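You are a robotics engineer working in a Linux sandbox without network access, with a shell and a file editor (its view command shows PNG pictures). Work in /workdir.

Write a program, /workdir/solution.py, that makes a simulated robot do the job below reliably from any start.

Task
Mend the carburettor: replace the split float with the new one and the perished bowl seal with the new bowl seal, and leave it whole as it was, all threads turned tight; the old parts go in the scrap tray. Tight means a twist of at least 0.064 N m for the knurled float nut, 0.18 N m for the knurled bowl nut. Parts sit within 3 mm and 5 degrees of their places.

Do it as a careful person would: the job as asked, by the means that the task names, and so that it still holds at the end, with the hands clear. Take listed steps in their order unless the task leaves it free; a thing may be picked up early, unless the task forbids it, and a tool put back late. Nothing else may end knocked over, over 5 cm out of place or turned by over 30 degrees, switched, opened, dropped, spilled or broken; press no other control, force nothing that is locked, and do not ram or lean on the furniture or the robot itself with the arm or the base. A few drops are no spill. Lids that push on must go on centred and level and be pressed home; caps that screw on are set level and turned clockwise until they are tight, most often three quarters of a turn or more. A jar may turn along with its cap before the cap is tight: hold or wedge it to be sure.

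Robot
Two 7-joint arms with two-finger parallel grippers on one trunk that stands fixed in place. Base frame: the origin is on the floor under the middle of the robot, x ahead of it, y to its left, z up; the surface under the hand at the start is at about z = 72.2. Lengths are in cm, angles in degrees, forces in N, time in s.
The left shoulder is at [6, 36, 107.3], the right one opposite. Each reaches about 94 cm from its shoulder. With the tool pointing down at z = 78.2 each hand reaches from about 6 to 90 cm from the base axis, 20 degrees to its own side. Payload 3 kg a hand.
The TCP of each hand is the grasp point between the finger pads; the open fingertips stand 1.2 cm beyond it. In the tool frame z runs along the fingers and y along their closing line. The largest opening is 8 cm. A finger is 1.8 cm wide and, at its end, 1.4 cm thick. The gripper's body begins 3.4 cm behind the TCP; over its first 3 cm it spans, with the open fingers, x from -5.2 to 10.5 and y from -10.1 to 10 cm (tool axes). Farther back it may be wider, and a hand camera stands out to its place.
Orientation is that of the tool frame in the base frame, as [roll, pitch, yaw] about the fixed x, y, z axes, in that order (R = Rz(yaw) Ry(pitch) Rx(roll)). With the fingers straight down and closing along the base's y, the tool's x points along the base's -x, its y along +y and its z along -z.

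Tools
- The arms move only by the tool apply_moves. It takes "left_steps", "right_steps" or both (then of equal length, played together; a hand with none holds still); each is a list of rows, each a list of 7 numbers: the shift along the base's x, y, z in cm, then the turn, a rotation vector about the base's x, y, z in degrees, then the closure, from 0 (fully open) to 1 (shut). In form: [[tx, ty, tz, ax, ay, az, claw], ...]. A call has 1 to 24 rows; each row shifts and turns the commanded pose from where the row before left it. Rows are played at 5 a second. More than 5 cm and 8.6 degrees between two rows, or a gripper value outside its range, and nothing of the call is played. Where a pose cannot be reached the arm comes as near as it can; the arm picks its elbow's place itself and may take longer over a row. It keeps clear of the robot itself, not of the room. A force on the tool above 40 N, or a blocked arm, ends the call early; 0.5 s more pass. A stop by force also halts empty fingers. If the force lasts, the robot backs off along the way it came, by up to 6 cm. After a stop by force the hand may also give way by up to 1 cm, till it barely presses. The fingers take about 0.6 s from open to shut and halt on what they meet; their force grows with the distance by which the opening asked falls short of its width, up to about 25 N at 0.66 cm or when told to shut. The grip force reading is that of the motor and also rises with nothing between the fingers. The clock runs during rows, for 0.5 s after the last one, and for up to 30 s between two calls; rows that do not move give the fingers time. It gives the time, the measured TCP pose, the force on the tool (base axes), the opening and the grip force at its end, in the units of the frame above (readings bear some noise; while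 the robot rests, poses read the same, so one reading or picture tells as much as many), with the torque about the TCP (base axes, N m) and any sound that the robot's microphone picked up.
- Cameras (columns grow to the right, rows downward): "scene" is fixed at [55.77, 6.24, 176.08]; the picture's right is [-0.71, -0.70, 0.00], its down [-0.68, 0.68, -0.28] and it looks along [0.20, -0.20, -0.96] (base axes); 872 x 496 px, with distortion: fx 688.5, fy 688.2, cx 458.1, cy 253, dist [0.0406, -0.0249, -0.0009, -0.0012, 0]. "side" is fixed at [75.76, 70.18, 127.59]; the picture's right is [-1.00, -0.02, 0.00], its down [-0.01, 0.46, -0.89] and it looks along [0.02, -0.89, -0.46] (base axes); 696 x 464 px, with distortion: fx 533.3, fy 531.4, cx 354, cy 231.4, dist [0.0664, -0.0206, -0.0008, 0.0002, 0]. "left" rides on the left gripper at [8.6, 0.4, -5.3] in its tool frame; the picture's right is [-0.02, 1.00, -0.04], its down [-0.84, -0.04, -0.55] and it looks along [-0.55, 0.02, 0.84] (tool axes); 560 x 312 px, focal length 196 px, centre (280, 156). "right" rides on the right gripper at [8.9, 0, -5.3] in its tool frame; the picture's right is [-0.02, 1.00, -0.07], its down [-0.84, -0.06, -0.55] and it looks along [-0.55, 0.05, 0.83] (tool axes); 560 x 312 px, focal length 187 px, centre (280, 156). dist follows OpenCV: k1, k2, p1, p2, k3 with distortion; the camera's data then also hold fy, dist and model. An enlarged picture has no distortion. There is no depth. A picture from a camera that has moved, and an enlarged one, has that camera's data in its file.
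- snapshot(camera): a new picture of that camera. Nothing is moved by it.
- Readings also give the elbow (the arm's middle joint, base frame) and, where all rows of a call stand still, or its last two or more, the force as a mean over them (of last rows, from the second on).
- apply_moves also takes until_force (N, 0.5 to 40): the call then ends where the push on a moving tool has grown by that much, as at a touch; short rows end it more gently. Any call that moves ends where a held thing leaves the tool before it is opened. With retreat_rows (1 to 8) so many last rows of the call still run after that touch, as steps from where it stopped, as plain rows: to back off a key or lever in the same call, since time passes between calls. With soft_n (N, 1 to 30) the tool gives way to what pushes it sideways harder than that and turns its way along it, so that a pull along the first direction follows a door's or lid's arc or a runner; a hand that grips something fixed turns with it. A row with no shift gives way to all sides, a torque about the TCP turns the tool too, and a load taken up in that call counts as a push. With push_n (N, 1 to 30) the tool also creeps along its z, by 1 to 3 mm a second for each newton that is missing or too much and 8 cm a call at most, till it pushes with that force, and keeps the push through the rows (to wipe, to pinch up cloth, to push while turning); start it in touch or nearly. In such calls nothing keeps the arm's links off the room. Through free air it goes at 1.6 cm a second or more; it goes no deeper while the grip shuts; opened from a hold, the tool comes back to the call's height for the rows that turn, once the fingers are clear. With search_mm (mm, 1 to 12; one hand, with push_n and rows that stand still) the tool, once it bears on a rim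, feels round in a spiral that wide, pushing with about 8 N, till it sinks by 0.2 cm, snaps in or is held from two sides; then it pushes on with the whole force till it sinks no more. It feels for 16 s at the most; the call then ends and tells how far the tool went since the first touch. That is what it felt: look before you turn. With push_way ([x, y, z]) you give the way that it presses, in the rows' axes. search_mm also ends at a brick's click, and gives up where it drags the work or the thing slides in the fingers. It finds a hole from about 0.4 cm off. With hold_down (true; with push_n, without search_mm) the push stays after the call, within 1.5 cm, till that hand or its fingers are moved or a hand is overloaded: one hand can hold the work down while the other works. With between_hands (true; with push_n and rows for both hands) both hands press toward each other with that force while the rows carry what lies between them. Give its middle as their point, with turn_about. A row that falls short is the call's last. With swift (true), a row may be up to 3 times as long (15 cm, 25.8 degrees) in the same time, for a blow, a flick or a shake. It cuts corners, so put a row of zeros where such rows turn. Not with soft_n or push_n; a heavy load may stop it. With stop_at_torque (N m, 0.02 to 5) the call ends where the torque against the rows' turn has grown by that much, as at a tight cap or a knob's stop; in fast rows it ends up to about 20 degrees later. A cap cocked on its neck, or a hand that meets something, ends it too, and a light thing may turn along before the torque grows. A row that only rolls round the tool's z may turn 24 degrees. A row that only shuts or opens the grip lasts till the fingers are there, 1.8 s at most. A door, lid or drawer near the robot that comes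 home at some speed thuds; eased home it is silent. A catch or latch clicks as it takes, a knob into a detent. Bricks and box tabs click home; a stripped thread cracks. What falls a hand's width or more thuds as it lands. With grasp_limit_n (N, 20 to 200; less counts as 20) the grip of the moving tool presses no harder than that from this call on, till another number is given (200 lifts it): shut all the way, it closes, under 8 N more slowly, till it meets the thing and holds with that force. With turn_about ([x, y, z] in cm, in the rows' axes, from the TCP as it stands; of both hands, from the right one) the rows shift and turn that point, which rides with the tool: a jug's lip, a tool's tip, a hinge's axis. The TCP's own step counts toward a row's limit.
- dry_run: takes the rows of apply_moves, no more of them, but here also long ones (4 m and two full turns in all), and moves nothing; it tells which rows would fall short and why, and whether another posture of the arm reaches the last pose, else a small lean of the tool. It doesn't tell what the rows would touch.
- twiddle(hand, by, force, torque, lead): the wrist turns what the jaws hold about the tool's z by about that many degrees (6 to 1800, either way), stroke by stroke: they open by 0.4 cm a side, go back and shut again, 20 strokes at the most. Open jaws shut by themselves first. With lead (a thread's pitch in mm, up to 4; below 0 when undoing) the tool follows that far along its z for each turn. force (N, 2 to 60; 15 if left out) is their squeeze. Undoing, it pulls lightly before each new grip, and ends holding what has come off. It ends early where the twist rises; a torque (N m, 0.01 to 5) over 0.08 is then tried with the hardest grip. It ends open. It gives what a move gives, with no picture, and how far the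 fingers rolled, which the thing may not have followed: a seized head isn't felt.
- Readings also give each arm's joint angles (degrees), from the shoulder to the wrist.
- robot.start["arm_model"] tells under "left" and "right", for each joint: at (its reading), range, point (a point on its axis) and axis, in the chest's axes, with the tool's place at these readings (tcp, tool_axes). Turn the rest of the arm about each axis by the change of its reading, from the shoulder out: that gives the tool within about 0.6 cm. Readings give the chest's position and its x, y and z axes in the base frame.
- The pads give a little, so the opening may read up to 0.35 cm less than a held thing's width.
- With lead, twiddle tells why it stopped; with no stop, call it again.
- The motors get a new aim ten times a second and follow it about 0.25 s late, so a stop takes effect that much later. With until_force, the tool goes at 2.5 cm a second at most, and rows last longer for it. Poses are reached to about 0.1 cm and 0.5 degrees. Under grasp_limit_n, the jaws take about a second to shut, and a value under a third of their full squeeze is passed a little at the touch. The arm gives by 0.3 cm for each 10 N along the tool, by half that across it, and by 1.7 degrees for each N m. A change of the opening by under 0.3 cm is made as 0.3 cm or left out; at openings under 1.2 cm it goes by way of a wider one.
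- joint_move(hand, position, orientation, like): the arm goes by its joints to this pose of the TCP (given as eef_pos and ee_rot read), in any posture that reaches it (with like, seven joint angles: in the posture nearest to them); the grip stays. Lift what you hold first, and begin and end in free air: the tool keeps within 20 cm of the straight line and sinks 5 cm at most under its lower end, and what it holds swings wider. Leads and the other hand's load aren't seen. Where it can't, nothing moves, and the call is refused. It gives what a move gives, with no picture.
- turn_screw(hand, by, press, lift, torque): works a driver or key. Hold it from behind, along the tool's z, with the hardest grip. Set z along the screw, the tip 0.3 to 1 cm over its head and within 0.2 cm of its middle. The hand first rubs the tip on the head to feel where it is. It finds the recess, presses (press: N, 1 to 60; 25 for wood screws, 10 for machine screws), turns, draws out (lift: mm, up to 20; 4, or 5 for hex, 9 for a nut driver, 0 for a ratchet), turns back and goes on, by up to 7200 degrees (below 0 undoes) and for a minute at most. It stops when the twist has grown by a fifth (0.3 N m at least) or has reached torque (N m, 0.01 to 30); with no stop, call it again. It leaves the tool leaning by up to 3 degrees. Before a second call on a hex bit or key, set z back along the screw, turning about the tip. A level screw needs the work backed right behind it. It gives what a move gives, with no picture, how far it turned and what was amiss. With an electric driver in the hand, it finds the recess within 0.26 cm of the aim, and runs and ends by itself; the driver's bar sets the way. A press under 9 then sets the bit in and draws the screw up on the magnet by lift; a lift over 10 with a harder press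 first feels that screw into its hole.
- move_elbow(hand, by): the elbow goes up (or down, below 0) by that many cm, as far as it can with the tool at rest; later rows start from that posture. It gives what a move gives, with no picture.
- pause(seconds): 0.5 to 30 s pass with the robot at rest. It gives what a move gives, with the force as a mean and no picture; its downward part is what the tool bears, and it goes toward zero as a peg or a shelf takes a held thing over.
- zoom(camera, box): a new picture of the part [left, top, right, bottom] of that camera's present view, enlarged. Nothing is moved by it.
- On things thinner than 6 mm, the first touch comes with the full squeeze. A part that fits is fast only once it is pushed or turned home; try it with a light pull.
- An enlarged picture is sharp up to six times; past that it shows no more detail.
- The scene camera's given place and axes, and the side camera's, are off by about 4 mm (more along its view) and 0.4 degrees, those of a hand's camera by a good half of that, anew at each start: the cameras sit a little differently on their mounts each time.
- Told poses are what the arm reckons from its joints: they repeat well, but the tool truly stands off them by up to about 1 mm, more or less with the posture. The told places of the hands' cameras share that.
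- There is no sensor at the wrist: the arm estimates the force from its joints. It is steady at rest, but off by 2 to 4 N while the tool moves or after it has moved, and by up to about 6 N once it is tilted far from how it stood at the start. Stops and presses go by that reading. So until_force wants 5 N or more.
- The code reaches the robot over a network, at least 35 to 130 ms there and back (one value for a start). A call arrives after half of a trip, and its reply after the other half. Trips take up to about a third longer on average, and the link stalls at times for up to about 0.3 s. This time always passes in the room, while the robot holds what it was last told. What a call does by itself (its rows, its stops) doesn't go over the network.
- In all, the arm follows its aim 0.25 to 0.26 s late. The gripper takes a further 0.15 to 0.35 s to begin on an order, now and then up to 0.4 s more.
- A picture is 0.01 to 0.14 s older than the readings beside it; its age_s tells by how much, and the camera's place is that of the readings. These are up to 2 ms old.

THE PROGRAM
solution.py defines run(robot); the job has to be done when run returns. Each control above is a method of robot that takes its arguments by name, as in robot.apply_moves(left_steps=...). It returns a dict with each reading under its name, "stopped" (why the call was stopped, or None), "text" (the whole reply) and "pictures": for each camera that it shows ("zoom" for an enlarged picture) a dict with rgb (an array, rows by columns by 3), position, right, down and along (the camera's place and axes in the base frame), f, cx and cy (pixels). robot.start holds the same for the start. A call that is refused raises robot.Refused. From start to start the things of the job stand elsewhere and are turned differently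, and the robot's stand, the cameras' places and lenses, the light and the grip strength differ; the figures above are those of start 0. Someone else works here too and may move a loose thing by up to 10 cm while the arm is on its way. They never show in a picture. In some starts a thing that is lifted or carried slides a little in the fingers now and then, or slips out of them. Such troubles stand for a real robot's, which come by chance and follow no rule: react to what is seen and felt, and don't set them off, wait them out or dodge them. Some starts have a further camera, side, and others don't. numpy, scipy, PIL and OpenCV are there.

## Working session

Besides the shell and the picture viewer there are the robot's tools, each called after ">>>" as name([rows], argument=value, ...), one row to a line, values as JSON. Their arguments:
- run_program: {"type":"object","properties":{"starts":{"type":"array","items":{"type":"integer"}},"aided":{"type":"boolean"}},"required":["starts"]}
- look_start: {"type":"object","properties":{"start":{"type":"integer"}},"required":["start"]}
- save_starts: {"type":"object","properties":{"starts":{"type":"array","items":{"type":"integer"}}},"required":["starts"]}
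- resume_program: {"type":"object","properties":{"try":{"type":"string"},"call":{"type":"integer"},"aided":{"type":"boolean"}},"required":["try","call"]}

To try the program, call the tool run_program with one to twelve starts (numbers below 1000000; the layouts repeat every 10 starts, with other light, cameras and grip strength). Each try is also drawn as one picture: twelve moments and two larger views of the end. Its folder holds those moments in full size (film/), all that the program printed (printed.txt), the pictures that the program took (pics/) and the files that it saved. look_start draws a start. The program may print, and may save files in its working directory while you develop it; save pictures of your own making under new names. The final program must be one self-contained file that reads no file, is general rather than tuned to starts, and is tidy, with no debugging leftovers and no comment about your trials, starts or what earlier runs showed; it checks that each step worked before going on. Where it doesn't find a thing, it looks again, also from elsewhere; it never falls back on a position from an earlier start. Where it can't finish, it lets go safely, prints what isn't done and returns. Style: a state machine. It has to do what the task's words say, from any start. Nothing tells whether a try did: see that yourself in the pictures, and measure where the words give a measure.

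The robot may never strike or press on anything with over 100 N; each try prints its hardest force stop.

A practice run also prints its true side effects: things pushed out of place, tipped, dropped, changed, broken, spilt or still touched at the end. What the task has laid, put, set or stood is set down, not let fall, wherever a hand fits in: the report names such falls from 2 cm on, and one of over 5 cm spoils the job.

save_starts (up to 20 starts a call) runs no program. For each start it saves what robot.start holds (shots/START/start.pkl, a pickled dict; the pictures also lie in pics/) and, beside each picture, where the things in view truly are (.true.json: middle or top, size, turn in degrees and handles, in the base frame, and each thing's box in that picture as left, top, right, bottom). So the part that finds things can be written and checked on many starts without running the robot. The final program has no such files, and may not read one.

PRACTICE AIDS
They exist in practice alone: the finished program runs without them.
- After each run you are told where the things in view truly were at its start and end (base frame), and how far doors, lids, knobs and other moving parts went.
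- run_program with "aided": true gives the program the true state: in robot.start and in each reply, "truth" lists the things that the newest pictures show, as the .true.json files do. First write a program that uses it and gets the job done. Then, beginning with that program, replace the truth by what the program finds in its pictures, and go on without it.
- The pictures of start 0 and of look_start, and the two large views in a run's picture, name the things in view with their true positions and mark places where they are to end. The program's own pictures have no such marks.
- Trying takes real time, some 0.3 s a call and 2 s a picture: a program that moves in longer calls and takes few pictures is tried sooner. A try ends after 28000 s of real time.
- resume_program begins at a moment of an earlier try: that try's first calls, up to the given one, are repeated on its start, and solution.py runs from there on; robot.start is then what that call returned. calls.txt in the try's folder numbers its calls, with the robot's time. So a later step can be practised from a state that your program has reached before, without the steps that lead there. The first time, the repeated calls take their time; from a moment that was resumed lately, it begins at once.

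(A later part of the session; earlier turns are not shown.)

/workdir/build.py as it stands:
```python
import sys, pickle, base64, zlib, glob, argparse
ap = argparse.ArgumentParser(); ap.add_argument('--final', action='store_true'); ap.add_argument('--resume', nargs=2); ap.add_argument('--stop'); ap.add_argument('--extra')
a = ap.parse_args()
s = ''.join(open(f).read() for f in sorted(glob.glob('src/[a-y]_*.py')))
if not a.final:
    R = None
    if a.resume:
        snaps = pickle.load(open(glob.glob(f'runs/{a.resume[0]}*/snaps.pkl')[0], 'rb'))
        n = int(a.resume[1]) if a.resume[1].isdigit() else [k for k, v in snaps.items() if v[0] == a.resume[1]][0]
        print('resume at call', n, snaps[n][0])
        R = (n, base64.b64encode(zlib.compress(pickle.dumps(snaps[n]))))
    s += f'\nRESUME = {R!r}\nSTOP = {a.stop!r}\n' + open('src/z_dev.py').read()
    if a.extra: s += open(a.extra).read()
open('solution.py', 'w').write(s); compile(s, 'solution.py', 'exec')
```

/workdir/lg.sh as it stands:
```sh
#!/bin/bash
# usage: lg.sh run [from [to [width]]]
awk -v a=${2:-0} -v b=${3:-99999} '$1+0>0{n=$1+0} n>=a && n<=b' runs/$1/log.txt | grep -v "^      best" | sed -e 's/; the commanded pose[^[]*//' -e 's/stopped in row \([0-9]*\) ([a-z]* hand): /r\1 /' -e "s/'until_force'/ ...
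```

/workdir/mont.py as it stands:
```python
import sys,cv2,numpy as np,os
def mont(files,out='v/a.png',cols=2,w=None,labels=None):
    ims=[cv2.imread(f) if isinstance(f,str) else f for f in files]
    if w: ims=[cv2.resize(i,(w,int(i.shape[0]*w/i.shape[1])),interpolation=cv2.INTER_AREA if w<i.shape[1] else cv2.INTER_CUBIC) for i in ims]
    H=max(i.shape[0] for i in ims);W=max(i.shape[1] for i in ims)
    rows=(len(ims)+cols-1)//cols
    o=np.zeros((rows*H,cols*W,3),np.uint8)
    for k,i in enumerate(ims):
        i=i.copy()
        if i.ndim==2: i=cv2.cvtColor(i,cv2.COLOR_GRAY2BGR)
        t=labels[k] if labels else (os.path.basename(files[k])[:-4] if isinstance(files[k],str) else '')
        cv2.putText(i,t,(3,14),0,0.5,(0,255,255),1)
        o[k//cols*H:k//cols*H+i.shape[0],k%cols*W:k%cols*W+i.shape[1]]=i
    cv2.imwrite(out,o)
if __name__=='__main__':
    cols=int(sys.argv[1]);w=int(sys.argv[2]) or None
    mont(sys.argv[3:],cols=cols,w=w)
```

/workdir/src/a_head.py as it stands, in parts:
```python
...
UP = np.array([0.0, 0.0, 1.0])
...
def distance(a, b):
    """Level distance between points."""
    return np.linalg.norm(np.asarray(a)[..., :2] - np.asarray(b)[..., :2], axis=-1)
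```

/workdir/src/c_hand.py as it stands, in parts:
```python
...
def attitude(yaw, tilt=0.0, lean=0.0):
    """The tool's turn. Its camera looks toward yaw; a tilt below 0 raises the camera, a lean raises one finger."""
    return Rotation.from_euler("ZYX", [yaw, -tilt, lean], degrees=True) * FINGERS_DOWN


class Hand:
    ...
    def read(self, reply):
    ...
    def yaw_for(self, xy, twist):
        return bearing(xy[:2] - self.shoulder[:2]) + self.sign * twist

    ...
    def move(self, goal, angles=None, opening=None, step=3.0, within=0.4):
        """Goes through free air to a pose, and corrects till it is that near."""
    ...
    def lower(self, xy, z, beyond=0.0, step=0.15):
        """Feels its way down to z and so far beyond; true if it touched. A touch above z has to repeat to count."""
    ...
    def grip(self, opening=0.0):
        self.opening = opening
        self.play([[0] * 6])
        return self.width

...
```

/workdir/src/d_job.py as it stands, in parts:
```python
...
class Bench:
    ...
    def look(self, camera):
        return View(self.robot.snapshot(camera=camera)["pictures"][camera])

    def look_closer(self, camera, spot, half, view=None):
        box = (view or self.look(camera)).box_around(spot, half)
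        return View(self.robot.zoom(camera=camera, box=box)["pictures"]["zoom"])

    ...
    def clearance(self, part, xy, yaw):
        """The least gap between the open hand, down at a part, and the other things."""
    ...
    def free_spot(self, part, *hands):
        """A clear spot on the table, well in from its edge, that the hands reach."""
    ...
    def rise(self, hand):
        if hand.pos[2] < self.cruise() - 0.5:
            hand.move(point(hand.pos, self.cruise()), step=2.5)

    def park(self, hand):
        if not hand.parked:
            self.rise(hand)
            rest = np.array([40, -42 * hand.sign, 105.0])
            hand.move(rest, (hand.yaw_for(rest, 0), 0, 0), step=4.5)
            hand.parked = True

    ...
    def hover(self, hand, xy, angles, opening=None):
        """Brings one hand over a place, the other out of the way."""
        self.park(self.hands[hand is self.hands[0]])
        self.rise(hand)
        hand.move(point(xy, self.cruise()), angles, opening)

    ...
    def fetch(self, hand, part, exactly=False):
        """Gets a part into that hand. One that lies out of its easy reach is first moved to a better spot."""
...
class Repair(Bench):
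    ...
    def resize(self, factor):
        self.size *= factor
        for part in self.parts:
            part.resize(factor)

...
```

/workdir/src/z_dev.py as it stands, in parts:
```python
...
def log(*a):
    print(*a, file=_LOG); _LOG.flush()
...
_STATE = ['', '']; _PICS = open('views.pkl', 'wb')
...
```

```bash
cd /workdir && for s in 1 2 3 4 5 6 8 9; do echo "--- $s"; grep -E "REL|caught|left the tool" runs/038_start$s/log.txt | sed -e 's/^\([0-9]*\) [0-9.]* \([a-z_<]*\) .*left the tool.*/\1 \2 LEFT/' -e 's/      REL//' | awk '{printf "%s |", $0} /!!!!!/{print ""}' | sed 's/, /,/g' | fold -w 250 | cut -c1-250; echo; done
```

```text
--- 1
 [-0.06,-0.0,-0.09] tilt 68 w 5.37 dz 0.11 | [0.3,-0.02,0.53] tilt 84 w 2.55 dz -0.59 | [0.3,0.01,0.54] tilt 84 w 2.4 dz -0.6 | [0.32,-0.01,0.54] tilt 84 w 2.4 dz -0.61 | [-0.21,-0.02,-0.14] tilt 68 w 5.34 dz 0.22 |252 move<pull_seal<g LEFT | [0.38,0
.06,0.22] tilt 91 w 2.4 dz -0.42 | [0.38,0.04,0.22] tilt 91 w 2.4 dz -0.42 | [0.38,0.03,0.23] tilt 91 w 2.4 dz -0.43 | [-0.13,0.03,-0.16] tilt 68 w 5.34 dz 0.2 |294 move<pull_seal<g LEFT | [0.25,0.0,0.39] tilt 83 w 3.42 dz -0.46 | [0.18,-0.01,0.45] t
ilt 83 w 2.4 dz -0.45 | [0.17,-0.02,0.44] tilt 83 w 2.4 dz -0.44 | [-0.16,0.04,-0.19] tilt 68 w 5.43 dz 0.24 |336 move<pull_seal<g LEFT | [0.08,-0.01,0.45] tilt 78 w 2.4 dz -0.38 | [0.09,-0.02,0.43] tilt 78 w 2.4 dz -0.37 | [0.04,0.06,0.44] tilt 78 w
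 2.4 dz -0.35 | [-0.17,-0.0,-0.09] tilt 68 w 5.37 dz 0.16 | [0.24,-0.03,0.46] tilt 82 w 2.4 dz -0.5 | [0.24,-0.03,0.47] tilt 82 w 2.4 dz -0.5 | [0.22,0.04,0.36] tilt 82 w 2.4 dz -0.41 |

--- 2
 [-0.25,-0.01,-0.02] tilt 68 w 5.4 dz 0.13 | [0.14,-0.04,0.6] tilt 86 w 2.61 dz -0.53 | [0.2,-0.02,0.67] tilt 86 w 2.43 dz -0.62 | [0.21,-0.05,0.61] tilt 86 w 2.43 dz -0.59 | [-0.26,0.01,-0.07] tilt 68 w 5.49 dz 0.18 |224 move<pull_seal<g LEFT | [0.1
8,-0.04,0.51] tilt 85 w 2.43 dz -0.49 | [0.18,-0.03,0.51] tilt 85 w 2.43 dz -0.49 | [0.2,-0.03,0.57] tilt 85 w 2.43 dz -0.55 | [-0.27,-0.02,-0.06] tilt 68 w 5.46 dz 0.18 |269 move<pull_seal<g LEFT | [0.17,-0.02,0.77] tilt 76 w 4.38 dz -0.67 | [0.18,-
0.02,0.78] tilt 76 w 5.28 dz -0.69 | [0.49,0.02,1.18] tilt 76 w 2.4 dz -1.19 | [-0.24,0.01,-0.12] tilt 68 w 5.46 dz 0.22 | [0.13,0.01,0.5] tilt 85 w 2.46 dz -0.45 | [0.14,0.01,0.5] tilt 85 w 2.46 dz -0.46 | [0.14,0.03,0.55] tilt 85 w 2.46 dz -0.5 | [
-0.17,-0.02,-0.05] tilt 68 w 5.43 dz 0.12 | [0.31,-0.0,0.61] tilt 84 w 2.43 dz -0.65 | [0.32,0.0,0.59] tilt 84 w 2.43 dz -0.65 | [0.25,0.04,0.53] tilt 84 w 2.43 dz -0.56 |

--- 3
 [-0.19,0.06,-0.09] tilt 68 w 5.79 dz 0.17 |190 move<pull_seal<g LEFT | [0.22,-0.01,0.7] tilt 81 w 2.58 dz -0.66 | [0.22,-0.01,0.7] tilt 81 w 2.58 dz -0.66 | [0.08,0.01,0.7] tilt 81 w 2.58 dz -0.56 | [-0.13,0.01,-0.04] tilt 68 w 5.85 dz 0.1 |236 move
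<pull_seal<g LEFT | [0.03,0.03,0.75] tilt 76 w 3.87 dz -0.56 | [0.01,0.03,0.76] tilt 76 w 2.58 dz -0.55 | [-0.03,0.02,0.81] tilt 76 w 2.58 dz -0.56 | [-0.21,0.01,-0.15] tilt 68 w 5.82 dz 0.23 |281 move<pull_seal<g LEFT | [0.42,-0.01,0.25] tilt 90 w 3
.9 dz -0.47 | [0.42,-0.01,0.25] tilt 90 w 2.64 dz -0.47 | [0.38,0.01,0.25] tilt 90 w 2.64 dz -0.44 | [-0.09,-0.01,-0.08] tilt 68 w 5.79 dz 0.11 | [0.32,0.01,0.64] tilt 83 w 2.58 dz -0.68 | [0.32,0.01,0.64] tilt 83 w 2.58 dz -0.68 | [0.33,-0.0,0.59] t
ilt 83 w 2.58 dz -0.65 | [-0.14,-0.04,0.02] tilt 68 w 5.79 dz 0.05 |373 move<pull_seal<g LEFT | [0.12,0.01,0.61] tilt 78 w 3.3 dz -0.53 | [0.21,-0.04,0.82] tilt 76 w 5.61 dz -0.75 |377 move<rise<pull_seal LEFT |!!!!! caught the part left the fingers 
|

--- 4
 [-0.44,0.05,-0.05] tilt 68 w 5.55 dz 0.25 | [0.12,0.01,0.55] tilt 84 w 2.47 dz -0.48 | [0.12,0.01,0.55] tilt 84 w 2.47 dz -0.48 | [0.09,0.02,0.61] tilt 84 w 2.47 dz -0.5 | [-0.27,0.02,-0.1] tilt 68 w 5.59 dz 0.22 |232 move<pull_seal<g LEFT | [-0.1,-
0.02,0.65] tilt 81 w 3.61 dz -0.42 | [-0.12,-0.02,0.69] tilt 73 w 5.36 dz -0.45 |236 move<rise<pull_seal LEFT |!!!!! caught the part left the fingers |

--- 5
 [-0.12,-0.08,-0.04] tilt 68 w 5.5 dz 0.09 | [0.3,0.01,0.41] tilt 87 w 2.45 dz -0.5 | [0.3,0.01,0.42] tilt 87 w 2.45 dz -0.51 | [0.3,0.0,0.42] tilt 87 w 2.45 dz -0.51 | [-0.18,0.0,-0.02] tilt 67 w 5.47 dz 0.1 |229 move<pull_seal<g LEFT | [-0.1,-0.04,
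0.8] tilt 76 w 2.45 dz -0.51 | [-0.09,-0.03,0.8] tilt 76 w 2.42 dz -0.51 | [-0.03,-0.05,0.83] tilt 76 w 2.42 dz -0.58 | [-0.13,-0.05,-0.07] tilt 68 w 5.52 dz 0.12 |275 move<pull_seal<g LEFT | [-0.03,0.02,0.7] tilt 77 w 3.46 dz -0.48 | [-0.02,0.03,0.6
7] tilt 77 w 2.42 dz -0.47 | [-0.05,0.01,0.69] tilt 77 w 2.42 dz -0.46 | [-0.12,0.05,-0.11] tilt 68 w 5.52 dz 0.15 |317 move<pull_seal<g LEFT | [0.27,-0.01,0.42] tilt 84 w 3.55 dz -0.49 | [0.29,-0.01,0.4] tilt 84 w 2.45 dz -0.49 | [0.27,-0.01,0.44] t
ilt 84 w 2.45 dz -0.5 | [-0.12,0.01,-0.16] tilt 68 w 5.52 dz 0.2 | [0.23,0.06,0.42] tilt 82 w 2.45 dz -0.46 | [0.25,0.06,0.42] tilt 82 w 2.45 dz -0.47 | [0.21,0.02,0.41] tilt 82 w 2.45 dz -0.44 |381 feel<lower<lay_seal LEFT |!!!!! caught the part lef
t the fingers |

--- 6
 [-0.31,-0.05,-0.05] tilt 68 w 5.64 dz 0.19 |190 move<pull_seal<g LEFT | [-0.01,0.03,0.54] tilt 84 w 2.48 dz -0.38 | [-0.02,0.01,0.53] tilt 84 w 2.53 dz -0.37 | [-0.0,0.04,0.59] tilt 84 w 2.53 dz -0.42 | [-0.26,0.04,0.1] tilt 68 w 5.64 dz 0.04 |234 m
ove<pull_seal<g LEFT | [-0.19,0.04,1.27] tilt 74 w 3.89 dz -0.79 | [-0.25,0.05,1.19] tilt 67 w 5.36 dz -0.69 |238 move<rise<pull_seal LEFT |!!!!! caught the part left the fingers |

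--- 8
 [-0.17,0.0,-0.06] tilt 69 w 5.52 dz 0.13 |201 move<pull_seal<g LEFT | [-0.1,-0.01,0.84] tilt 81 w 4.44 dz -0.54 | [-0.1,-0.01,0.85] tilt 83 w 5.35 dz -0.55 | [0.41,0.02,1.46] tilt 83 w 2.42 dz -1.34 | [-0.23,0.03,-0.16] tilt 68 w 5.5 dz 0.25 | [0.13
,-0.04,0.61] tilt 83 w 2.46 dz -0.53 | [0.13,-0.03,0.61] tilt 83 w 2.46 dz -0.53 | [0.13,-0.05,0.61] tilt 83 w 2.46 dz -0.53 | [-0.16,-0.01,-0.12] tilt 68 w 5.52 dz 0.18 | [0.21,-0.01,0.5] tilt 84 w 2.46 dz -0.51 | [0.23,-0.01,0.5] tilt 84 w 2.46 dz 
-0.52 | [0.26,0.06,0.55] tilt 84 w 2.46 dz -0.58 | [-0.11,0.04,-0.13] tilt 68 w 5.57 dz 0.17 | [0.21,0.01,0.32] tilt 84 w 2.49 dz -0.37 | [0.22,0.01,0.32] tilt 84 w 2.49 dz -0.38 | [0.17,0.05,0.36] tilt 84 w 2.49 dz -0.38 |!!!!! caught the fingers sh
ut to 0.0 cm instead of on the perished bowl seal |
 [-0.25,-0.04,-0.21] tilt 68 w 5.59 dz 0.3 |396 move<pull_seal<g LEFT | [-0.04,0.07,0.39] tilt 82 w 3.32 dz -0.25 | [-0.03,0.04,0.36] tilt 81 w 2.51 dz -0.24 | [-0.02,-0.05,0.41] tilt 81 w 2.51 dz -0.28 |

--- 9
 [-0.28,0.08,-0.02] tilt 68 w 5.48 dz 0.15 |180 move<pull_seal<g LEFT | [0.02,-0.0,0.69] tilt 84 w 2.42 dz -0.51 | [0.04,-0.02,0.69] tilt 84 w 2.44 dz -0.52 | [0.07,-0.02,0.74] tilt 84 w 2.44 dz -0.58 | [-0.26,0.02,-0.12] tilt 68 w 5.5 dz 0.23 | [0.1
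7,-0.05,0.42] tilt 84 w 2.49 dz -0.42 | [0.17,-0.05,0.42] tilt 84 w 2.49 dz -0.42 | [0.22,0.01,0.44] tilt 84 w 2.49 dz -0.47 | [-0.21,0.02,-0.06] tilt 68 w 5.43 dz 0.15 |268 move<pull_seal<g LEFT | [0.14,0.03,0.64] tilt 80 w 2.44 dz -0.56 | [0.15,0.0
3,0.63] tilt 80 w 2.42 dz -0.56 | [0.18,-0.06,0.62] tilt 80 w 2.42 dz -0.57 | [-0.23,-0.04,-0.17] tilt 67 w 5.52 dz 0.26 |311 move<pull_seal<g LEFT | [0.21,0.04,0.38] tilt 84 w 2.51 dz -0.42 | [0.21,0.03,0.39] tilt 84 w 2.49 dz -0.42 | [0.23,0.05,0.3
7] tilt 84 w 2.49 dz -0.42 | [-0.12,-0.05,-0.08] tilt 67 w 5.43 dz 0.13 | [0.33,-0.0,0.44] tilt 83 w 2.44 dz -0.55 | [0.33,-0.0,0.44] tilt 83 w 2.44 dz -0.55 | [0.43,-0.02,0.42] tilt 83 w 2.44 dz -0.6 |
```

```bash
cd /workdir && ./lg.sh 038_start4 230 236 260; echo; ./lg.sh 038_start6 233 235 260; echo;  ./lg.sh 038_start5 372 383 260; echo; ./lg.sh 038_start8 350 358 240; ./lg.sh 038_start7 70 73 300;  ./lg.sh 038_start0 197 200 300; grep -n "above 40\|force stop\|blocked" runs/038_start5/log.txt | cut -c1-300
```

```text
230 421.7 feel<pull_seal<g L n15 d[0.0,0.02,4.29] o0.0 {uf: 30} p [72.51,20.93,83.79] a [-117.7,-40.0,0.2] F [0.1,0.6,-0.3] w 5.59 g 40.5   [OS [72.4,20.6,83.8] t1 y-30.0]
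231 424.9 move<pull_seal<g L n13 d[-0.11,0.13,-0.25] o0.0  p [72.46,20.99,83.58] a [-83.1,28.1,0.4] F [1.0,0.2,-2.0] w 5.59 g 41.0   [OS [72.5,20.8,83.8] t68 y7.0]
      REL [-0.27,0.02,-0.1] tilt 68 w 5.59 dz 0.22
232 426.2 move<pull_seal<g L n3 d[-0.12,0.86,-0.04] o0.0  p [72.36,21.9,83.52] a [-82.9,40.8,0.0] F [-0.6,0.5,-0.5] w 3.61 g 1.1 r3 the held thing left the tool[OS [72.4,21.4,83.1] t81 y7.0]
      REL [-0.1,-0.02,0.65] tilt 81 w 3.61 dz -0.42
233 427.6 grip<pull_seal<g L n1 d[0.0,0.0,0.0] o0.0  p [72.35,21.64,83.55] a [-83.0,40.8,0.0] F [0.0,1.8,0.0] w 5.36 g 41.8   [OS [72.4,21.1,83.1] t73 y8.0]
      REL [-0.12,-0.02,0.69] tilt 73 w 5.36 dz -0.45
234 snapshot look<look_closer<pull_seal {'camera': 'left'} 
235 zoom look_closer<pull_seal<g {'camera': 'left','box': [114,122,454,312]} 
236 429.1 move<rise<pull_seal L n3 d[-0.01,-0.26,7.13] o0.0  p [72.3,21.38,90.7] a [-82.7,40.5,-0.4] F [0.4,1.4,-0.8] w 0.0 g 29.3 r3 the held thing left the tool[OS [73.4,19.2,80.7] t20 y15.0]
!!!!! caught the part left the fingers

233 438.9 move<pull_seal<g R n12 d[-0.03,-0.22,-0.26] o0.0  p [74.88,-1.27,84.16] a [97.4,28.1,0.1] F [0.2,1.5,0.9] w 5.64 g 35.4   [OS [74.8,-1.0,84.2] t68 y11.0]
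      REL [-0.26,0.04,0.1] tilt 68 w 5.64 dz 0.04
234 440.2 move<pull_seal<g R n3 d[0.08,-0.84,-0.07] o0.0  p [74.96,-2.1,84.09] a [96.5,43.6,0.3] F [-1.8,3.6,2.5] w 3.89 g 10.2 r3 the held thing left the tool[OS [74.8,-1.1,83.3] t74 y12.0]
      REL [-0.19,0.04,1.27] tilt 74 w 3.89 dz -0.79
235 441.0 grip<pull_seal<g R n1 d[0.0,0.0,0.0] o0.0  p [74.97,-2.09,84.09] a [96.6,43.6,0.2] F [-1.8,3.6,2.4] w 5.36 g 35.6   [OS [74.8,-1.1,83.4] t67 y13.0]
      REL [-0.25,0.05,1.19] tilt 67 w 5.36 dz -0.69

372 690.2 move<hover<pick R n24 d[-0.99,2.37,0.02] o2.5  p [59.47,-10.97,90.16] a [22.5,-0.1,0.0] F [0.8,-0.8,1.2] w 2.45 g 0.1  
373 snapshot look<spot_part<spot_part {'camera': 'right'} 
374 zoom look_closer<examine<spot_part {'camera': 'right','box': [170,72,359,178]} 
   SPOT OS True [61.05,-13.4] err [-0.15,0.16]
375 692.6 move<pick<fetch R n8 d[0.64,-0.02,-14.79] o2.5  p [60.08,-10.98,75.33] a [22.7,-0.2,-0.0] F [0.3,0.2,1.3] w 2.45 g 0.0  
376 694.9 feel<lower<pick R n9 d[-0.01,-0.02,-2.19] o2.5 {uf: 5.0} p [60.06,-10.95,73.76] a [22.7,-0.1,-0.0] F [0.7,-1.1,2.0] w 2.45 g 0.1 r9 TOUCH
377 696.0 grip<hold<pick R n1 d[0.0,0.0,0.0] o0.0  p [60.07,-10.95,73.75] a [22.7,-0.1,-0.0] F [0.8,-1.1,2.0] w 0.43 g 39.8   [OS [61.0,-13.2,72.8] t0 y-169.0]
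378 698.0 move<rise<pick R n7 d[0.01,0.0,16.59] o0.0  p [59.97,-10.98,90.35] a [22.7,-0.2,-0.0] F [0.8,-0.7,0.5] w 0.43 g 40.1   [OS [61.0,-13.2,89.4] t0 y-169.0]
379 701.1 move<hover<lay_seal R n13 d[11.45,2.43,-0.0] o0.0  p [71.49,-8.43,90.34] a [112.6,0.3,-13.3] F [-0.1,-0.4,1.7] w 0.43 g 39.8   [OS [73.9,-7.4,90.0] t13 y-79.0]
380 701.9 move<lay_seal<g R n1 d[-0.01,-0.05,-2.88] o0.0  p [71.49,-8.56,87.46] a [112.9,0.4,-13.1] F [0.0,-1.0,1.5] w 0.43 g 39.6   [OS [73.9,-7.5,87.1] t13 y-79.0]
381 704.3 feel<lower<lay_seal R n13 d[-0.01,0.01,-5.14] o0.0 {uf: 5.0} p [71.49,-8.55,83.4] a [112.9,0.3,-13.1] F [-0.1,0.7,1.9] w 0.0 g 27.7 r11 the held thing left the tool[OS [74.9,-7.1,79.4] t46 y-83.0]
!!!!! caught the part left the fingers
382 705.8 grip<g R n1 d[0.0,0.0,0.0] o7.0  p [69.48,-9.35,83.04] a [112.6,0.4,-11.6] F [-4.1,-1.1,0.8] w 3.65 g 0.0 r1 the force on the tool passed its limit at 60 N (the readings are from after the stop)
383 707.0 move<rise<g R n3 d[0.0,0.0,7.08] o7.0  p [69.3,-9.39,90.08] a [112.6,0.3,-11.7] F [-1.0,1.3,1.9] w 6.96 g 0.1  

350 656.8 grip<release<pull_seal R n1 d[0.0,0.0,0.0] o6.9  p [62.83,14.56,73.03] a [-168.4,-40.2,0.1] F [0.4,0.5,1.2] w 6.93 g 0.2   [OS [63.1,14.6,71.7] t0 y55.0]
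351 658.8 move<rise<pull_seal R n7 d[0.0,0.0,16.2] o6.9  p [62.79,14.47,89.18] a [-168.4,-40.1,0.1] F [1.4,-0.1,0.8] w 6.93 g 0.0  
===== lay 3 call 351 axis [73.8,0.52] table 71.54 size 1.065 front 176.0 real 920
352 664.2 move<hover<pick R n24 d[-1.74,2.03,0.02] o2.5  p [61.15,16.39,89.15] a [41.7,0.3,-0.2] F [-1.0,1.0,0.4] w 2.49 g 0.1  
353 snapshot look<spot_part<spot_part {'camera': 'right'} 
354 zoom look_closer<examine<spot_part {'camera': 'right','box': [126,49,347,172]} 
   SPOT OS True [63.22,14.74] err [-0.2,-0.26]
355 666.8 move<pick<fetch R n8 d[0.38,0.22,-14.83] o2.5  p [61.53,16.62,74.32] a [41.9,-0.2,-0.1] F [-1.1,-0.3,1.3] w 2.49 g 0.0   [OS [60.2,10.0,71.7] t0 y46.0]
356 669.2 feel<lower<pick R n9 d[-0.02,0.03,-2.18] o2.5 {uf: 5.0} p [61.51,16.71,72.74] a [41.9,-0.2,-0.1] F [-0.6,0.7,1.7] w 2.49 g 0.1 r9 TOUCH
357 670.4 grip<hold<pick R n1 d[0.0,0.0,0.0] o0.0  p [61.51,16.71,72.74] a [41.9,-0.2,-0.1] F [-0.7,0.6,1.6] w 0.0 g 30.6  
!!!!! caught the fingers shut to 0.0 cm instead of on the OS
358 671.9 grip<g R n1 d[0.0,0.0,0.0] o7.0  p [61.51,16.7,72.74] a [41.9,-0.2,-0.1] F [-0.8,0.9,1.5] w 6.97 g 0.1  
70 121.4 grip<hold<unscrew R n1 d[0.0,0.0,0.0] o0.0  p [72.61,-8.41,87.95] a [-147.0,0.4,0.0] F [-1.0,-0.2,-0.3] w 2.63 g 38.3   [bowl nut [72.6,-8.5,87.3] t0 y91.0]
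71 122.4 feel<draw_off<unscrew R n2 d[0.0,-0.0,0.4] o0.0 {uf: 30} p [72.63,-8.38,88.35] a [-147.0,0.4,0.0] F [0.8,-1.0,-1.3] w 2.63 g 38.4   [bowl nut [72.6,-8.5,87.8] t0 y91.0]
72 123.3 move<rise<draw_off R n2 d[0.01,0.01,3.5] o0.0  p [72.57,-8.35,91.83] a [-147.0,0.5,-0.1] F [0.2,0.3,-0.2] w 2.63 g 37.7   [bowl nut [72.6,-8.4,91.2] t0 y91.0]
73 126.9 move<hover<set_down R n24 d[-4.18,-23.41,0.01] o0.0  p [70.05,-23.09,91.84] a [94.6,0.2,0.1] F [0.1,0.9,0.2] w 0.0 g 29.6 heard: thud | r16 the held thing left the tool[NS [73.6,-24.9,73.2] t0 y-86.0] [bowl nut [64.5,-15.7,74.4] t148 y97.0]
!!!!! TROUBLE take off the bowl nut the part left the fingers
197 350.0 grip<hold<lift R n1 d[0.0,0.0,0.0] o0.0  p [71.23,-14.64,80.94] a [18.0,-0.2,0.2] F [-1.1,0.9,0.4] w 3.82 g 25.0  
198 353.4 feel<draw_off<lift R n14 d[0.01,0.0,5.3] o0.0 {uf: 30} p [71.16,-14.65,86.22] a [18.0,-0.2,0.2] F [-0.4,0.5,-1.6] w 3.82 g 25.1  
199 354.4 move<rise<draw_off R n2 d[-0.03,-0.01,3.44] o0.0  p [71.17,-14.64,89.71] a [18.0,-0.2,0.2] F [-0.3,-1.6,-1.7] w 3.82 g 25.2  
===== aside call 199 axis [71.18,-14.66] table 72.16 size 1.006 front 166.0 real 488
200 355.8 move<hover<set_down R n14 d[0.04,-39.56,-0.02] o0.0  p [71.16,-28.48,89.71] a [9.8,0.3,0.3] F [0.8,-0.2,0.2] w 1.2 g 0.1 heard: thud | r5 the held thing left the tool
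!!!!! TROUBLE aside the part left the fingers
```

```bash
cd /workdir && cat > an2.py <<'E'
import re,sys,glob,numpy as np
from scipy.spatial.transform import Rotation as R
FD=R.from_matrix(np.diag([-1.,1,-1]))
for f in sorted(sum([glob.glob(f'runs/{a}*/log.txt') for a in sys.argv[1:]],[])):
    T={};last={};out=[];held=0;t0=0
    for l in open(f):
        for m in re.finditer(r"\[([a-z ]+) \[([-\d., ]+)\] t(\w+) y([-\w.]+)\]",l): T[m[1]]=(np.array(eval(m[2])),m[3])
        m=re.match(r"(\d+) ([\d.]+) (\S+) ([LR]) .* p (\[.*?\]) a (\[.*?\]) F (\[.*?\]) w ([\d.]+) g ([-\d.]+)",l)
        if not m: continue
        n,t,who,h,p,a,F,w,g=m.groups();p=np.array(eval(p));a=eval(a);t=float(t)
        rot=R.from_euler('ZYX',[a[0],-a[1],a[2]],degrees=True)*FD
        if 'left the tool' in l and 'pull_seal' not in who and 'before' not in who: out.append(f'{n} t{t} held{held:.0f} {who} LEFT')
        if float(g)<15 or float(w)<0.2: last.pop(h,None); t0=t; continue
        c=[(np.linalg.norm(v[0]-p),k) for k,v in T.items() if f'[{k} ' in l]
        if not c or min(c)[0]>4: t0=t; continue
        k=min(c)[1];r=rot.inv().apply(T[k][0]-p)
        if 'unscrew' not in who: held+=t-t0
        t0=t
        if h in last and last[h][0]==k and np.abs(r-last[h][1]).max()>0.22 and 'pull_seal' not in who and 'roll' not in who: out.append(f'{n} {who} {k} d{np.round(r-last[h][1],2).tolist()} t{T[k][1]}')
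        last[h]=(k,r)
    if out: print(f[5:-8],f'held {held:.0f}:',' | '.join(out)[:420])
E
python3 an2.py 029 030 036 038
```

```text
036_start0 held 0: 91 t155.6 held0 move<rise<draw_off LEFT
036_start6 held 39: 87 move<hover<set_down knurled bowl nut d[-0.09, 0.0, 0.32] t1 | 180 t327.7 held39 move<set_down<put_aside LEFT
036_start7 held 0: 70 feel<draw_off<unscrew knurled bowl nut d[-0.17, -0.01, 1.37] t0 | 71 t119.3 held0 move<rise<draw_off LEFT
038_start0 held 53: 116 feel<draw_off<lift float bowl d[0.06, 0.02, 0.57] t0 | 200 t355.8 held53 move<hover<set_down LEFT
038_start5 held 242: 381 t704.3 held242 feel<lower<lay_seal LEFT
038_start7 held 1: 73 t126.9 held1 move<hover<set_down LEFT
```

```bash
cd /workdir && ls runs | tr '\n' ' ' | cut -c1-1500; echo; grep -l "left the tool" runs/0[12]*/log.txt runs/03[0-5]*/log.txt 2>/dev/null| tr '\n' ' '; ./lg.sh 036_start7 66 71 250; ./lg.sh 038_start0 115 121 250
```

```text
002_start0 003_start0 004_start0 005_start0 006_start0 007_start0 008_start0 009_start0 010_start0 011_start0 012_start0 013_start0 014_start0 015_start0 016_start0 017_start0 018_start0 019_start0 020_start0 021_start0 022_start0 023_start0 024_start0 025_start0 026_start0 027_start0 028_start0 029_start1 029_start2 029_start3 029_start6 030_start0 030_start1 030_start2 030_start3 030_start4 030_start5 031_start1 032_start1 033_start1 034_start1 035_start1 036_start0 036_start1 036_start2 036_start3 036_start4 036_start5 036_start6 036_start7 036_start8 036_start9 037_start1 038_start0 038_start1 038_start2 038_start3 038_start4 038_start5 038_start6 038_start7 038_start8 038_start9 

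runs/030_start0/log.txt runs/030_start2/log.txt runs/030_start3/log.txt 66 112.0 grip<centre_on_nut<unscrew R n1 d[0.0,0.0,0.0] o0.0  p [72.61,-8.46,87.12] a [-75.3,-0.2,-0.3] F [-0.6,-0.8,-0.7] w 2.61 g 37.8  
67 115.0 roll<unscrew<take_off R n12 d[0.0,0.0,0.09] o0.0  p [72.58,-8.44,87.22] a [-146.9,-0.2,-0.1] F [-3.0,-0.4,1.0] w 2.61 g 38.3   [bowl nut [72.7,-8.5,86.6] t0 y92.0]
68 117.2 feel<is_on_thread<unscrew R n8 d[-0.01,0.0,0.71] o0.0 {uf: 6.5} p [72.62,-8.47,87.94] a [-147.0,-0.3,-0.1] F [-0.7,-0.4,-1.4] w 2.61 g 37.7   [bowl nut [72.7,-8.5,87.3] t0 y92.0]
69 117.9 grip<hold<unscrew R n1 d[0.0,0.0,0.0] o0.0  p [72.62,-8.47,87.92] a [-147.0,-0.2,-0.1] F [-0.7,-0.4,-1.4] w 2.61 g 37.9  
70 118.8 feel<draw_off<unscrew R n2 d[0.01,-0.01,0.43] o0.0 {uf: 30} p [72.66,-8.39,88.61] a [-147.1,-0.4,0.0] F [-1.8,0.5,6.0] w 2.21 g 15.1   [bowl nut [72.6,-8.5,86.6] t0 y93.0]
71 119.3 move<rise<draw_off R n2 d[0.04,0.08,3.5] o0.0  p [72.62,-8.43,88.73] a [-147.0,-0.1,-0.1] F [0.2,0.3,-0.4] w 0.0 g 29.2 r1 the held thing left the tool
!!!!! TROUBLE take off the bowl nut the part left the fingers
115 198.0 grip<hold<lift R n1 d[0.0,0.0,0.0] o0.0  p [71.19,-14.69,81.9] a [18.2,-0.1,0.1] F [0.3,0.4,0.5] w 4.98 g 25.6   [float bowl [71.2,-14.7,80.7] t0 y-105.0]
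116 201.6 feel<draw_off<lift R n15 d[0.01,-0.0,6.0] o0.0 {uf: 30} p [71.15,-14.69,87.87] a [18.2,-0.1,0.1] F [-0.2,0.1,-1.0] w 4.98 g 24.1   [float bowl [71.1,-14.7,86.1] t0 y-105.0]
117 202.5 move<rise<draw_off R n2 d[-0.02,0.0,3.46] o0.0  p [71.17,-14.68,91.36] a [18.2,-0.1,0.1] F [-0.1,-1.2,-0.6] w 4.96 g 24.2   [float bowl [71.1,-14.7,89.5] t0 y-105.0]
118 205.3 move<hover<set_down R n11 d[-11.96,-30.51,-0.0] o0.0  p [59.19,-45.12,91.34] a [-9.9,0.1,0.1] F [0.7,0.6,0.0] w 4.96 g 24.8   [float bowl [59.2,-45.1,89.5] t0 y-133.0]
119 207.3 move<set_down<put_aside R n7 d[0.01,-0.04,-13.14] o0.0  p [59.17,-45.23,78.14] a [-9.8,0.1,0.1] F [-0.7,-0.8,0.4] w 4.96 g 24.6   [float bowl [59.2,-45.2,76.3] t0 y-133.0]
120 210.8 feel<lower<set_down R n22 d[0.02,0.02,-4.27] o0.0 {uf: 5.0} p [59.23,-45.23,75.93] a [-9.9,0.1,0.0] F [-1.7,0.0,0.4] w 4.98 g 24.0 r15 TOUCH[float bowl [59.2,-45.2,74.1] t0 y-133.0]
121 212.0 feel<lower<set_down R n14 d[-0.03,0.03,-2.03] o0.0 {uf: 5.0} p [59.21,-45.26,75.93] a [-9.9,0.1,0.0] F [-1.6,-0.1,0.2] w 4.96 g 24.4 r3 TOUCH
```

```bash
cd /workdir && cat > lv.py <<'E'
import pickle,cv2,numpy as np
def load(run):
    out=[]
    with open(f'runs/{run}/views.pkl','rb') as f:
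        while True:
            try: d=pickle.load(f)
            except Exception: break
            d['pic']['rgb']=cv2.imdecode(d['pic']['rgb'],1)[...,::-1]; d['run']=run; out.append(d)
    return out
def sheet(ims,cols,w,labels=None,name='v/a.png'):
    h=int(w*ims[0].shape[0]/ims[0].shape[1]); rows=-(-len(ims)//cols); S=np.zeros((rows*h,cols*w,3),np.uint8)
    for i,im in enumerate(ims):
        t=cv2.resize(np.ascontiguousarray(im[...,::-1]),(w,h),interpolation=cv2.INTER_AREA)
        if labels: cv2.putText(t,str(labels[i]),(3,13),0,0.45,(0,0,255),1)
        S[i//cols*h:(i//cols+1)*h,i%cols*w:(i%cols+1)*w]=t
    cv2.imwrite(name,S)
E
python3 - <<'E'
import sys; sys.path.insert(0,'/workdir')
from lv import *
ims=[];lab=[]
for r in ('038_start1','038_start3','038_start9'):
    V=load(r); seen=set()
    for d in V:
        k=d['part'] or (d['state'][:5] if d['state'].startswith('press') else '')
        if d['kind']=='zoom' and k and k not in seen:
            seen.add(k); im=d['pic']['rgb']; h,w=im.shape[:2]; ims.append(im[:,(w-h)//2:(w+h)//2]); lab.append(k)
print(len(ims))
sheet(ims,7,210,lab)
E
```

```text
21
```

View /workdir/v/a.png

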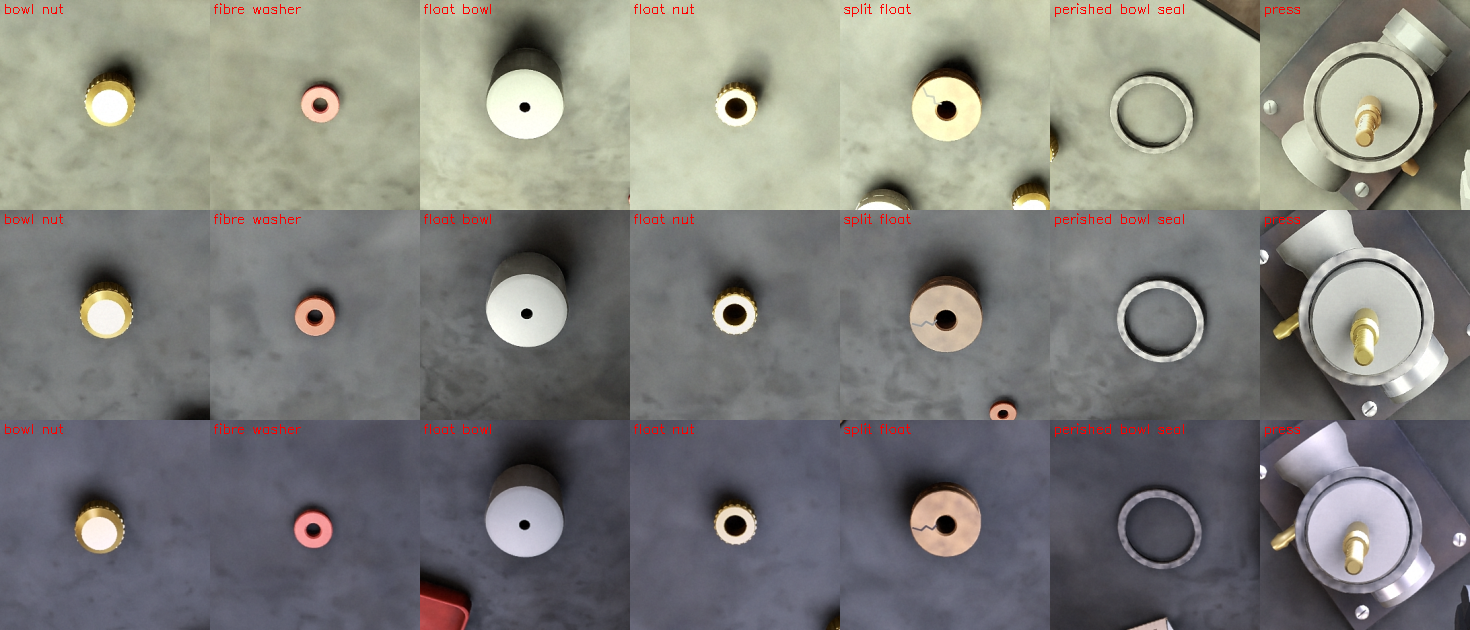

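```bash
cd /workdir && cat > x3.py <<'E'

_st0 = _states
NAMES = {'bowl nut': 'knurled bowl nut', 'float nut': 'knurled float nut'}
def tru(job, part):
    job.look(job.worker.side); job.look('scene')
    c, t, y = job.robot.T[NAMES.get(part.name, part.name)]
    return np.array(c), t
def shots(job, part):
    h = job.worker; c, t = tru(job, part); _STATE[1] = part.name
    for tw in (20, 130):
        job.hover(h, c, (h.yaw_for(c, tw), 0, 0))
        job.look_closer(h.side, c, part.radius + 4)
    job.park(h); job.look_closer('scene', c, 23)
    _STATE[1] = ''
def trial(job, part):
    h = job.worker; out = []
    for k in range(2):
        job.fetch(h, part)
        spot = job.free_spot(job.bowl, h); d = (spot - job.axis); d /= np.linalg.norm(d)
        job.hover(h, spot - 14 * d, (h.yaw_for(spot, 60), 0, 0))
        rows = [[*(3 * d), 0, 0, 0, 7 * k, 1 if i < 1 else 1 - (h.width + 0.5) / 8] for i in range(6)]
        job.held = job.holder = None
        h.read(job.robot.apply_moves(**{h.side + '_steps': rows})); h.aim = h.pos.copy(); h.opening = h.width
        job.robot.pause(seconds=3)
        c, t = tru(job, part); out.append((int(t), round(float(distance(c, spot)))))
        part.place, part.at = 'table', c[:2]
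        if 10 < t < 170 or (t > 10 and part is not job.washer):
            shots(job, part); print(part.name, out); return
    if part is not job.washer:
        yaw = max((h.yaw_for(c, tw) for tw in (90, -90)), key=lambda y: job.clearance(part, c[:2], y))
        for k in range(4):
            z = max(job.table + 1.65, c[2] + 0.3)
            tcp = c - attitude(yaw, 23).apply([0, 0, (z - c[2]) / np.cos(np.radians(23))])
            inh = attitude(yaw, 23).inv().apply(c - tcp)
            job.hover(h, tcp, (yaw, 23, 0), 2 * part.radius + 1.5)
            h.move(tcp + (2 * part.radius + 1) * UP, within=0.15)
            h.lower(tcp, tcp[2], step=0.25)
            h.grip()
            h.move(h.pos + 2 * UP)
            g = c + 2 * UP - attitude(yaw, -45).apply(inh)
            h.move(g, (yaw, -45, 0))
            h.lower(g, job.table + 1)
            h.grip(2 * part.radius + 1); job.rise(h)
            c0 = c; c, t = tru(job, part); out.append(('tip', int(t), round(float(distance(c, c0)), 1)))
            if t < 10: break
            shots(job, part); c, t = tru(job, part)
        part.at = c[:2]
    print(part.name, out)
def _states(job):
    S = _st0(job)[:2]
    def go(p):
        def g():
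            if p.place == 'carburettor': (job.unscrew if p.pitch else job.lift)(p)
            try: trial(job, p)
            except Trouble as e:
                print('c', p.name, job.robot.n, e); job.held = job.holder = None; p.place, p.at = 'table', job.worker.pos[:2]; job.worker.grip(6); job.rise(job.worker)
        return g
    for p in (job.bowl_nut, job.washer, job.bowl, job.float_nut, job.old_float, job.new_float):
        S.append((p.name, go(p)))
    return S
E
python3 build.py --extra x3.py
```

```text
(no output)
```

>>> run_program(starts=[1,2,3,4,8,9], aided=true)

```text
start 1: the program ran to its end; ended at 435 s after 294 calls; force stops 0; side effects: carb washer was dropped, not set down; picture: runs/039_start1/film.png
truly, at the start (base frame, cm): new bowl seal middle [79.2, -23.8, 71.6], turned -63.0 degrees; new float middle [70.2, -28.8, 72.2], turned -82.0 degrees; float bowl middle [74.6, -3.4, 80.2], turned -95.0 degrees; knurled bowl nut middle [74.6, -3.4, 83.5], turned -95.0 degrees; perished bowl seal middle [74.6, -3.4, 78.0], turned -95.0 degrees; carb scrap top [84.7, 21.8, 71.8], turned -111.0 degrees; scrap tray middle [84.7, 21.8, 72.5], turned -111.0 degrees; leaflet middle [100.5, -18.2, 84.2], turned -84.0 degrees
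truly, at the end (base frame, cm): 
bowl nut [(0, 9), (180, 10)]
fibre washer [(1, 14), (179, 14)]
c float bowl 228 the float bowl was not found
un
    try: _run(p)
         ~~~~^^^
  File "solution.py", line 989, in run
    step()
    ~~~~^^
  File "solution.py", line 1072, in step
    try: return f()
                ~^^
  File "solution.py", line 1143, in g
    try: trial(job, p)
         ~~~~~^^^^^^^^
  File "solution.py", line 1114, in trial
    c, t = tru(job, part); out.append((int(t), round(float(distance(c, spot)))))
           ~~~^^^^^^^^^^^
  File "solution.py", line 1095, in tru
    c, t, y = job.robot.T[NAMES.get(part.name, part.name)]
              ~~~~~~~~~~~^^^^^^^^^^^^^^^^^^^^^^^^^^^^^^^^^
KeyError: 'knurled float nut'

real 592

start 2: the program ran to its end; ended at 449 s after 267 calls; force stops 0; side effects: carb old float was dropped, not set down; carb washer was dropped, not set down; picture: runs/039_start2/film.png
truly, at the start (base frame, cm): new bowl seal middle [72.9, -16.9, 72.5], turned -98.0 degrees; new float middle [75.3, 0.1, 73.1], turned -109.0 degrees; float bowl middle [73.9, 9.5, 81.3], turned -87.0 degrees; fibre washer middle [73.9, 9.5, 83.5], turned -87.0 degrees; knurled bowl nut middle [73.9, 9.5, 84.7], turned -17.0 degrees; perished bowl seal middle [73.9, 9.5, 79.0], turned -87.0 degrees; carb scrap top [81.5, 40.5, 72.8], turned -74.0 degrees
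truly, at the end (base frame, cm): new bowl seal middle [72.9, -16.9, 72.5], turned -98.0 degrees; new float middle [64.3, -4.6, 73.1], turned 129.0 degrees; float bowl middle [67.6, 35.8, 74.6], turned 117.0 degrees; fibre washer middle [66.8, 33.5, 72.6], turned -153.0 degrees; knurled float nut middle [68.2, 44.8, 73.3], turned -7.0 degrees; knurled bowl nut middle [68.7, 27.1, 73.1], turned 54.0 degrees; split float middle [75.3, 51.0, 73.1], turned -108.0 degrees; perished bowl seal middle [73.9, 9.5, 79.0], turned -87.0 degrees; carb scrap top [81.5, 40.5, 72.8], turned -74.0 degrees; leaflet middle [106.2, 9.8, 86.7], turned -99.0 degrees
bowl nut [(180, 1)]
fibre washer [(0, 6), (0, 7)]
float bowl [(173, 15)]
float nut [(90, 6)]
c split float 213 the fingers met something on their way to the split float
c new float 265 the left hand was stopped: stopped in row 9 (left hand): the arm was blocked (hand on something outside); the commanded pose is now the measured one
real 554

start 3: the program ran to its end; ended at 511 s after 311 calls; force stops 1, the hardest at 45 N; side effects: carb bowl on the floor; carb old float was dropped, not set down; carb float was dropped, not set down; picture: runs/039_start3/film.png
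truly, at the start (base frame, cm): new bowl seal middle [68.9, -19.8, 73.1], turned -70.0 degrees; new float middle [67.4, -6.0, 73.7], turned -85.0 degrees; float bowl middle [72.3, 8.7, 82.4], turned -88.0 degrees; fibre washer middle [72.3, 8.7, 84.8], turned -88.0 degrees; knurled bowl nut middle [72.3, 8.7, 85.9], turned 173.0 degrees; perished bowl seal middle [72.3, 8.7, 80.0], turned -88.0 degrees; carb scrap top [79.0, 36.0, 73.2], turned -102.0 degrees
truly, at the end (base frame, cm): 
bowl nut [(0, 3), (180, 8)]
fibre washer [(0, 4), (0, 7)]
float bowl [(90, 48)]
c float nut 222 the fingers met something on their way to the float nut
c split float 266 the left hand was stopped: stopped in row 1 (left hand): the force on the tool passed its limit at 45 N (the readings are from after the stop); the commanded pose is now the measured one
new float [(0, 6), (0, 6), ('tip', 0, 0.0)]
real 622

start 4: the program ran to its end; ended at 622 s after 386 calls; force stops 0; side effects: carb old float was dropped, not set down; carb washer was dropped, not set down; picture: runs/039_start4/film.png
truly, at the start (base frame, cm): new bowl seal middle [73.2, -4.2, 72.9], turned -104.0 degrees; new float middle [78.4, 13.4, 73.5], turned -132.0 degrees; float bowl middle [72.4, 20.6, 81.8], turned -79.0 degrees; knurled bowl nut middle [72.4, 20.6, 85.1], turned 38.0 degrees; perished bowl seal middle [72.4, 20.6, 79.5], turned -79.0 degrees; carb scrap top [75.2, 51.0, 73.1], turned -67.0 degrees; scrap tray middle [75.2, 51.0, 73.7], turned -67.0 degrees
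truly, at the end (base frame, cm): new bowl seal middle [73.2, -4.2, 72.9], turned -104.0 degrees; new float middle [67.2, 13.1, 73.5], turned 37.0 degrees; float bowl middle [63.3, 42.2, 74.8], turned -151.0 degrees; knurled bowl nut middle [72.1, 28.6, 74.0], turned -51.0 degrees; split float middle [64.5, 56.4, 73.5], turned -106.0 degrees; perished bowl seal middle [72.4, 20.6, 79.5], turned -79.0 degrees; carb scrap top [75.2, 50.9, 73.1], turned -67.0 degrees; leaflet middle [100.1, 18.8, 85.8], turned -79.0 degrees; scrap tray middle [75.2, 50.9, 73.7], turned -67.0 degrees
bowl nut [(90, 11)]
fibre washer [(0, 6), (0, 5)]
float bowl [(0, 6), (0, 5), ('tip', 90, 0.8), ('tip', 180, 0.9), ('tip', 90, 1.0), ('tip', 0, 0.8)]
c float nut 322 the left hand does not reach [58.5 44.7 90.4]
c split float 341 the fingers met something on their way to the split float
c new float 385 the left hand does not reach [67.1 12.8 90.4]
real 756

start 8: the program ran to its end; ended at 231 s after 158 calls; force stops 0; side effects: carb washer was dropped, not set down; picture: runs/039_start8/film.png
truly, at the start (base frame, cm): new bowl seal middle [68.2, -29.1, 71.7], turned -69.0 degrees; new float middle [84.3, -12.5, 72.3], turned -110.0 degrees; float bowl middle [73.8, 0.5, 80.6], turned -95.0 degrees; knurled bowl nut middle [73.8, 0.5, 83.9], turned -95.0 degrees; perished bowl seal middle [73.8, 0.5, 78.3], turned -95.0 degrees; carb scrap top [84.0, 27.1, 71.9], turned -103.0 degrees
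truly, at the end (base frame, cm): 
c bowl nut 145 the bowl nut was not found
 in run
    try: _run(p)
         ~~~~^^^
  File "solution.py", line 989, in run
    step()
    ~~~~^^
  File "solution.py", line 1072, in step
    try: return f()
                ~^^
  File "solution.py", line 1143, in g
    try: trial(job, p)
         ~~~~~^^^^^^^^
  File "solution.py", line 1114, in trial
    c, t = tru(job, part); out.append((int(t), round(float(distance(c, spot)))))
           ~~~^^^^^^^^^^^
  File "solution.py", line 1095, in tru
    c, t, y = job.robot.T[NAMES.get(part.name, part.name)]
              ~~~~~~~~~~~^^^^^^^^^^^^^^^^^^^^^^^^^^^^^^^^^
KeyError: 'fibre washer'

real 342

start 9: the program ran to its end; ended at 475 s after 351 calls; force stops 0; side effects: carb keeper was dropped, not set down; picture: runs/039_start9/film.png
truly, at the start (base frame, cm): new bowl seal middle [80.2, -4.8, 71.2], turned -112.0 degrees; new float middle [70.8, -2.6, 71.8], turned -96.0 degrees; float bowl middle [73.7, 13.8, 80.0], turned -84.0 degrees; fibre washer middle [73.7, 13.8, 82.3], turned -84.0 degrees; knurled bowl nut middle [73.7, 13.8, 83.4], turned -76.0 degrees; perished bowl seal middle [73.7, 13.8, 77.7], turned -84.0 degrees; carb scrap top [81.5, 43.9, 71.4], turned -90.0 degrees
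truly, at the end (base frame, cm): 
c bowl nut 214 the bowl nut was not found
fibre washer [(0, 24), (0, 24)]
c float bowl 295 the part left the fingers
un
    try: _run(p)
         ~~~~^^^
  File "solution.py", line 989, in run
    step()
    ~~~~^^
  File "solution.py", line 1072, in step
    try: return f()
                ~^^
  File "solution.py", line 1143, in g
    try: trial(job, p)
         ~~~~~^^^^^^^^
  File "solution.py", line 1114, in trial
    c, t = tru(job, part); out.append((int(t), round(float(distance(c, spot)))))
           ~~~^^^^^^^^^^^
  File "solution.py", line 1095, in tru
    c, t, y = job.robot.T[NAMES.get(part.name, part.name)]
              ~~~~~~~~~~~^^^^^^^^^^^^^^^^^^^^^^^^^^^^^^^^^
KeyError: 'knurled float nut'

real 625
```

```bash
cd /workdir && ls shots/0/pics | head; python3 mont.py 3 560 $(for i in 0 1 2 3 4 5 6 7 8 9 14 17; do ls shots/$i/pics/*scene.png; done)
```

```text
000_left.json
000_left.png
000_left.true.json
000_right.json
000_right.png
000_right.true.json
000_scene.json
000_scene.png
000_scene.true.json
000_side.json
```

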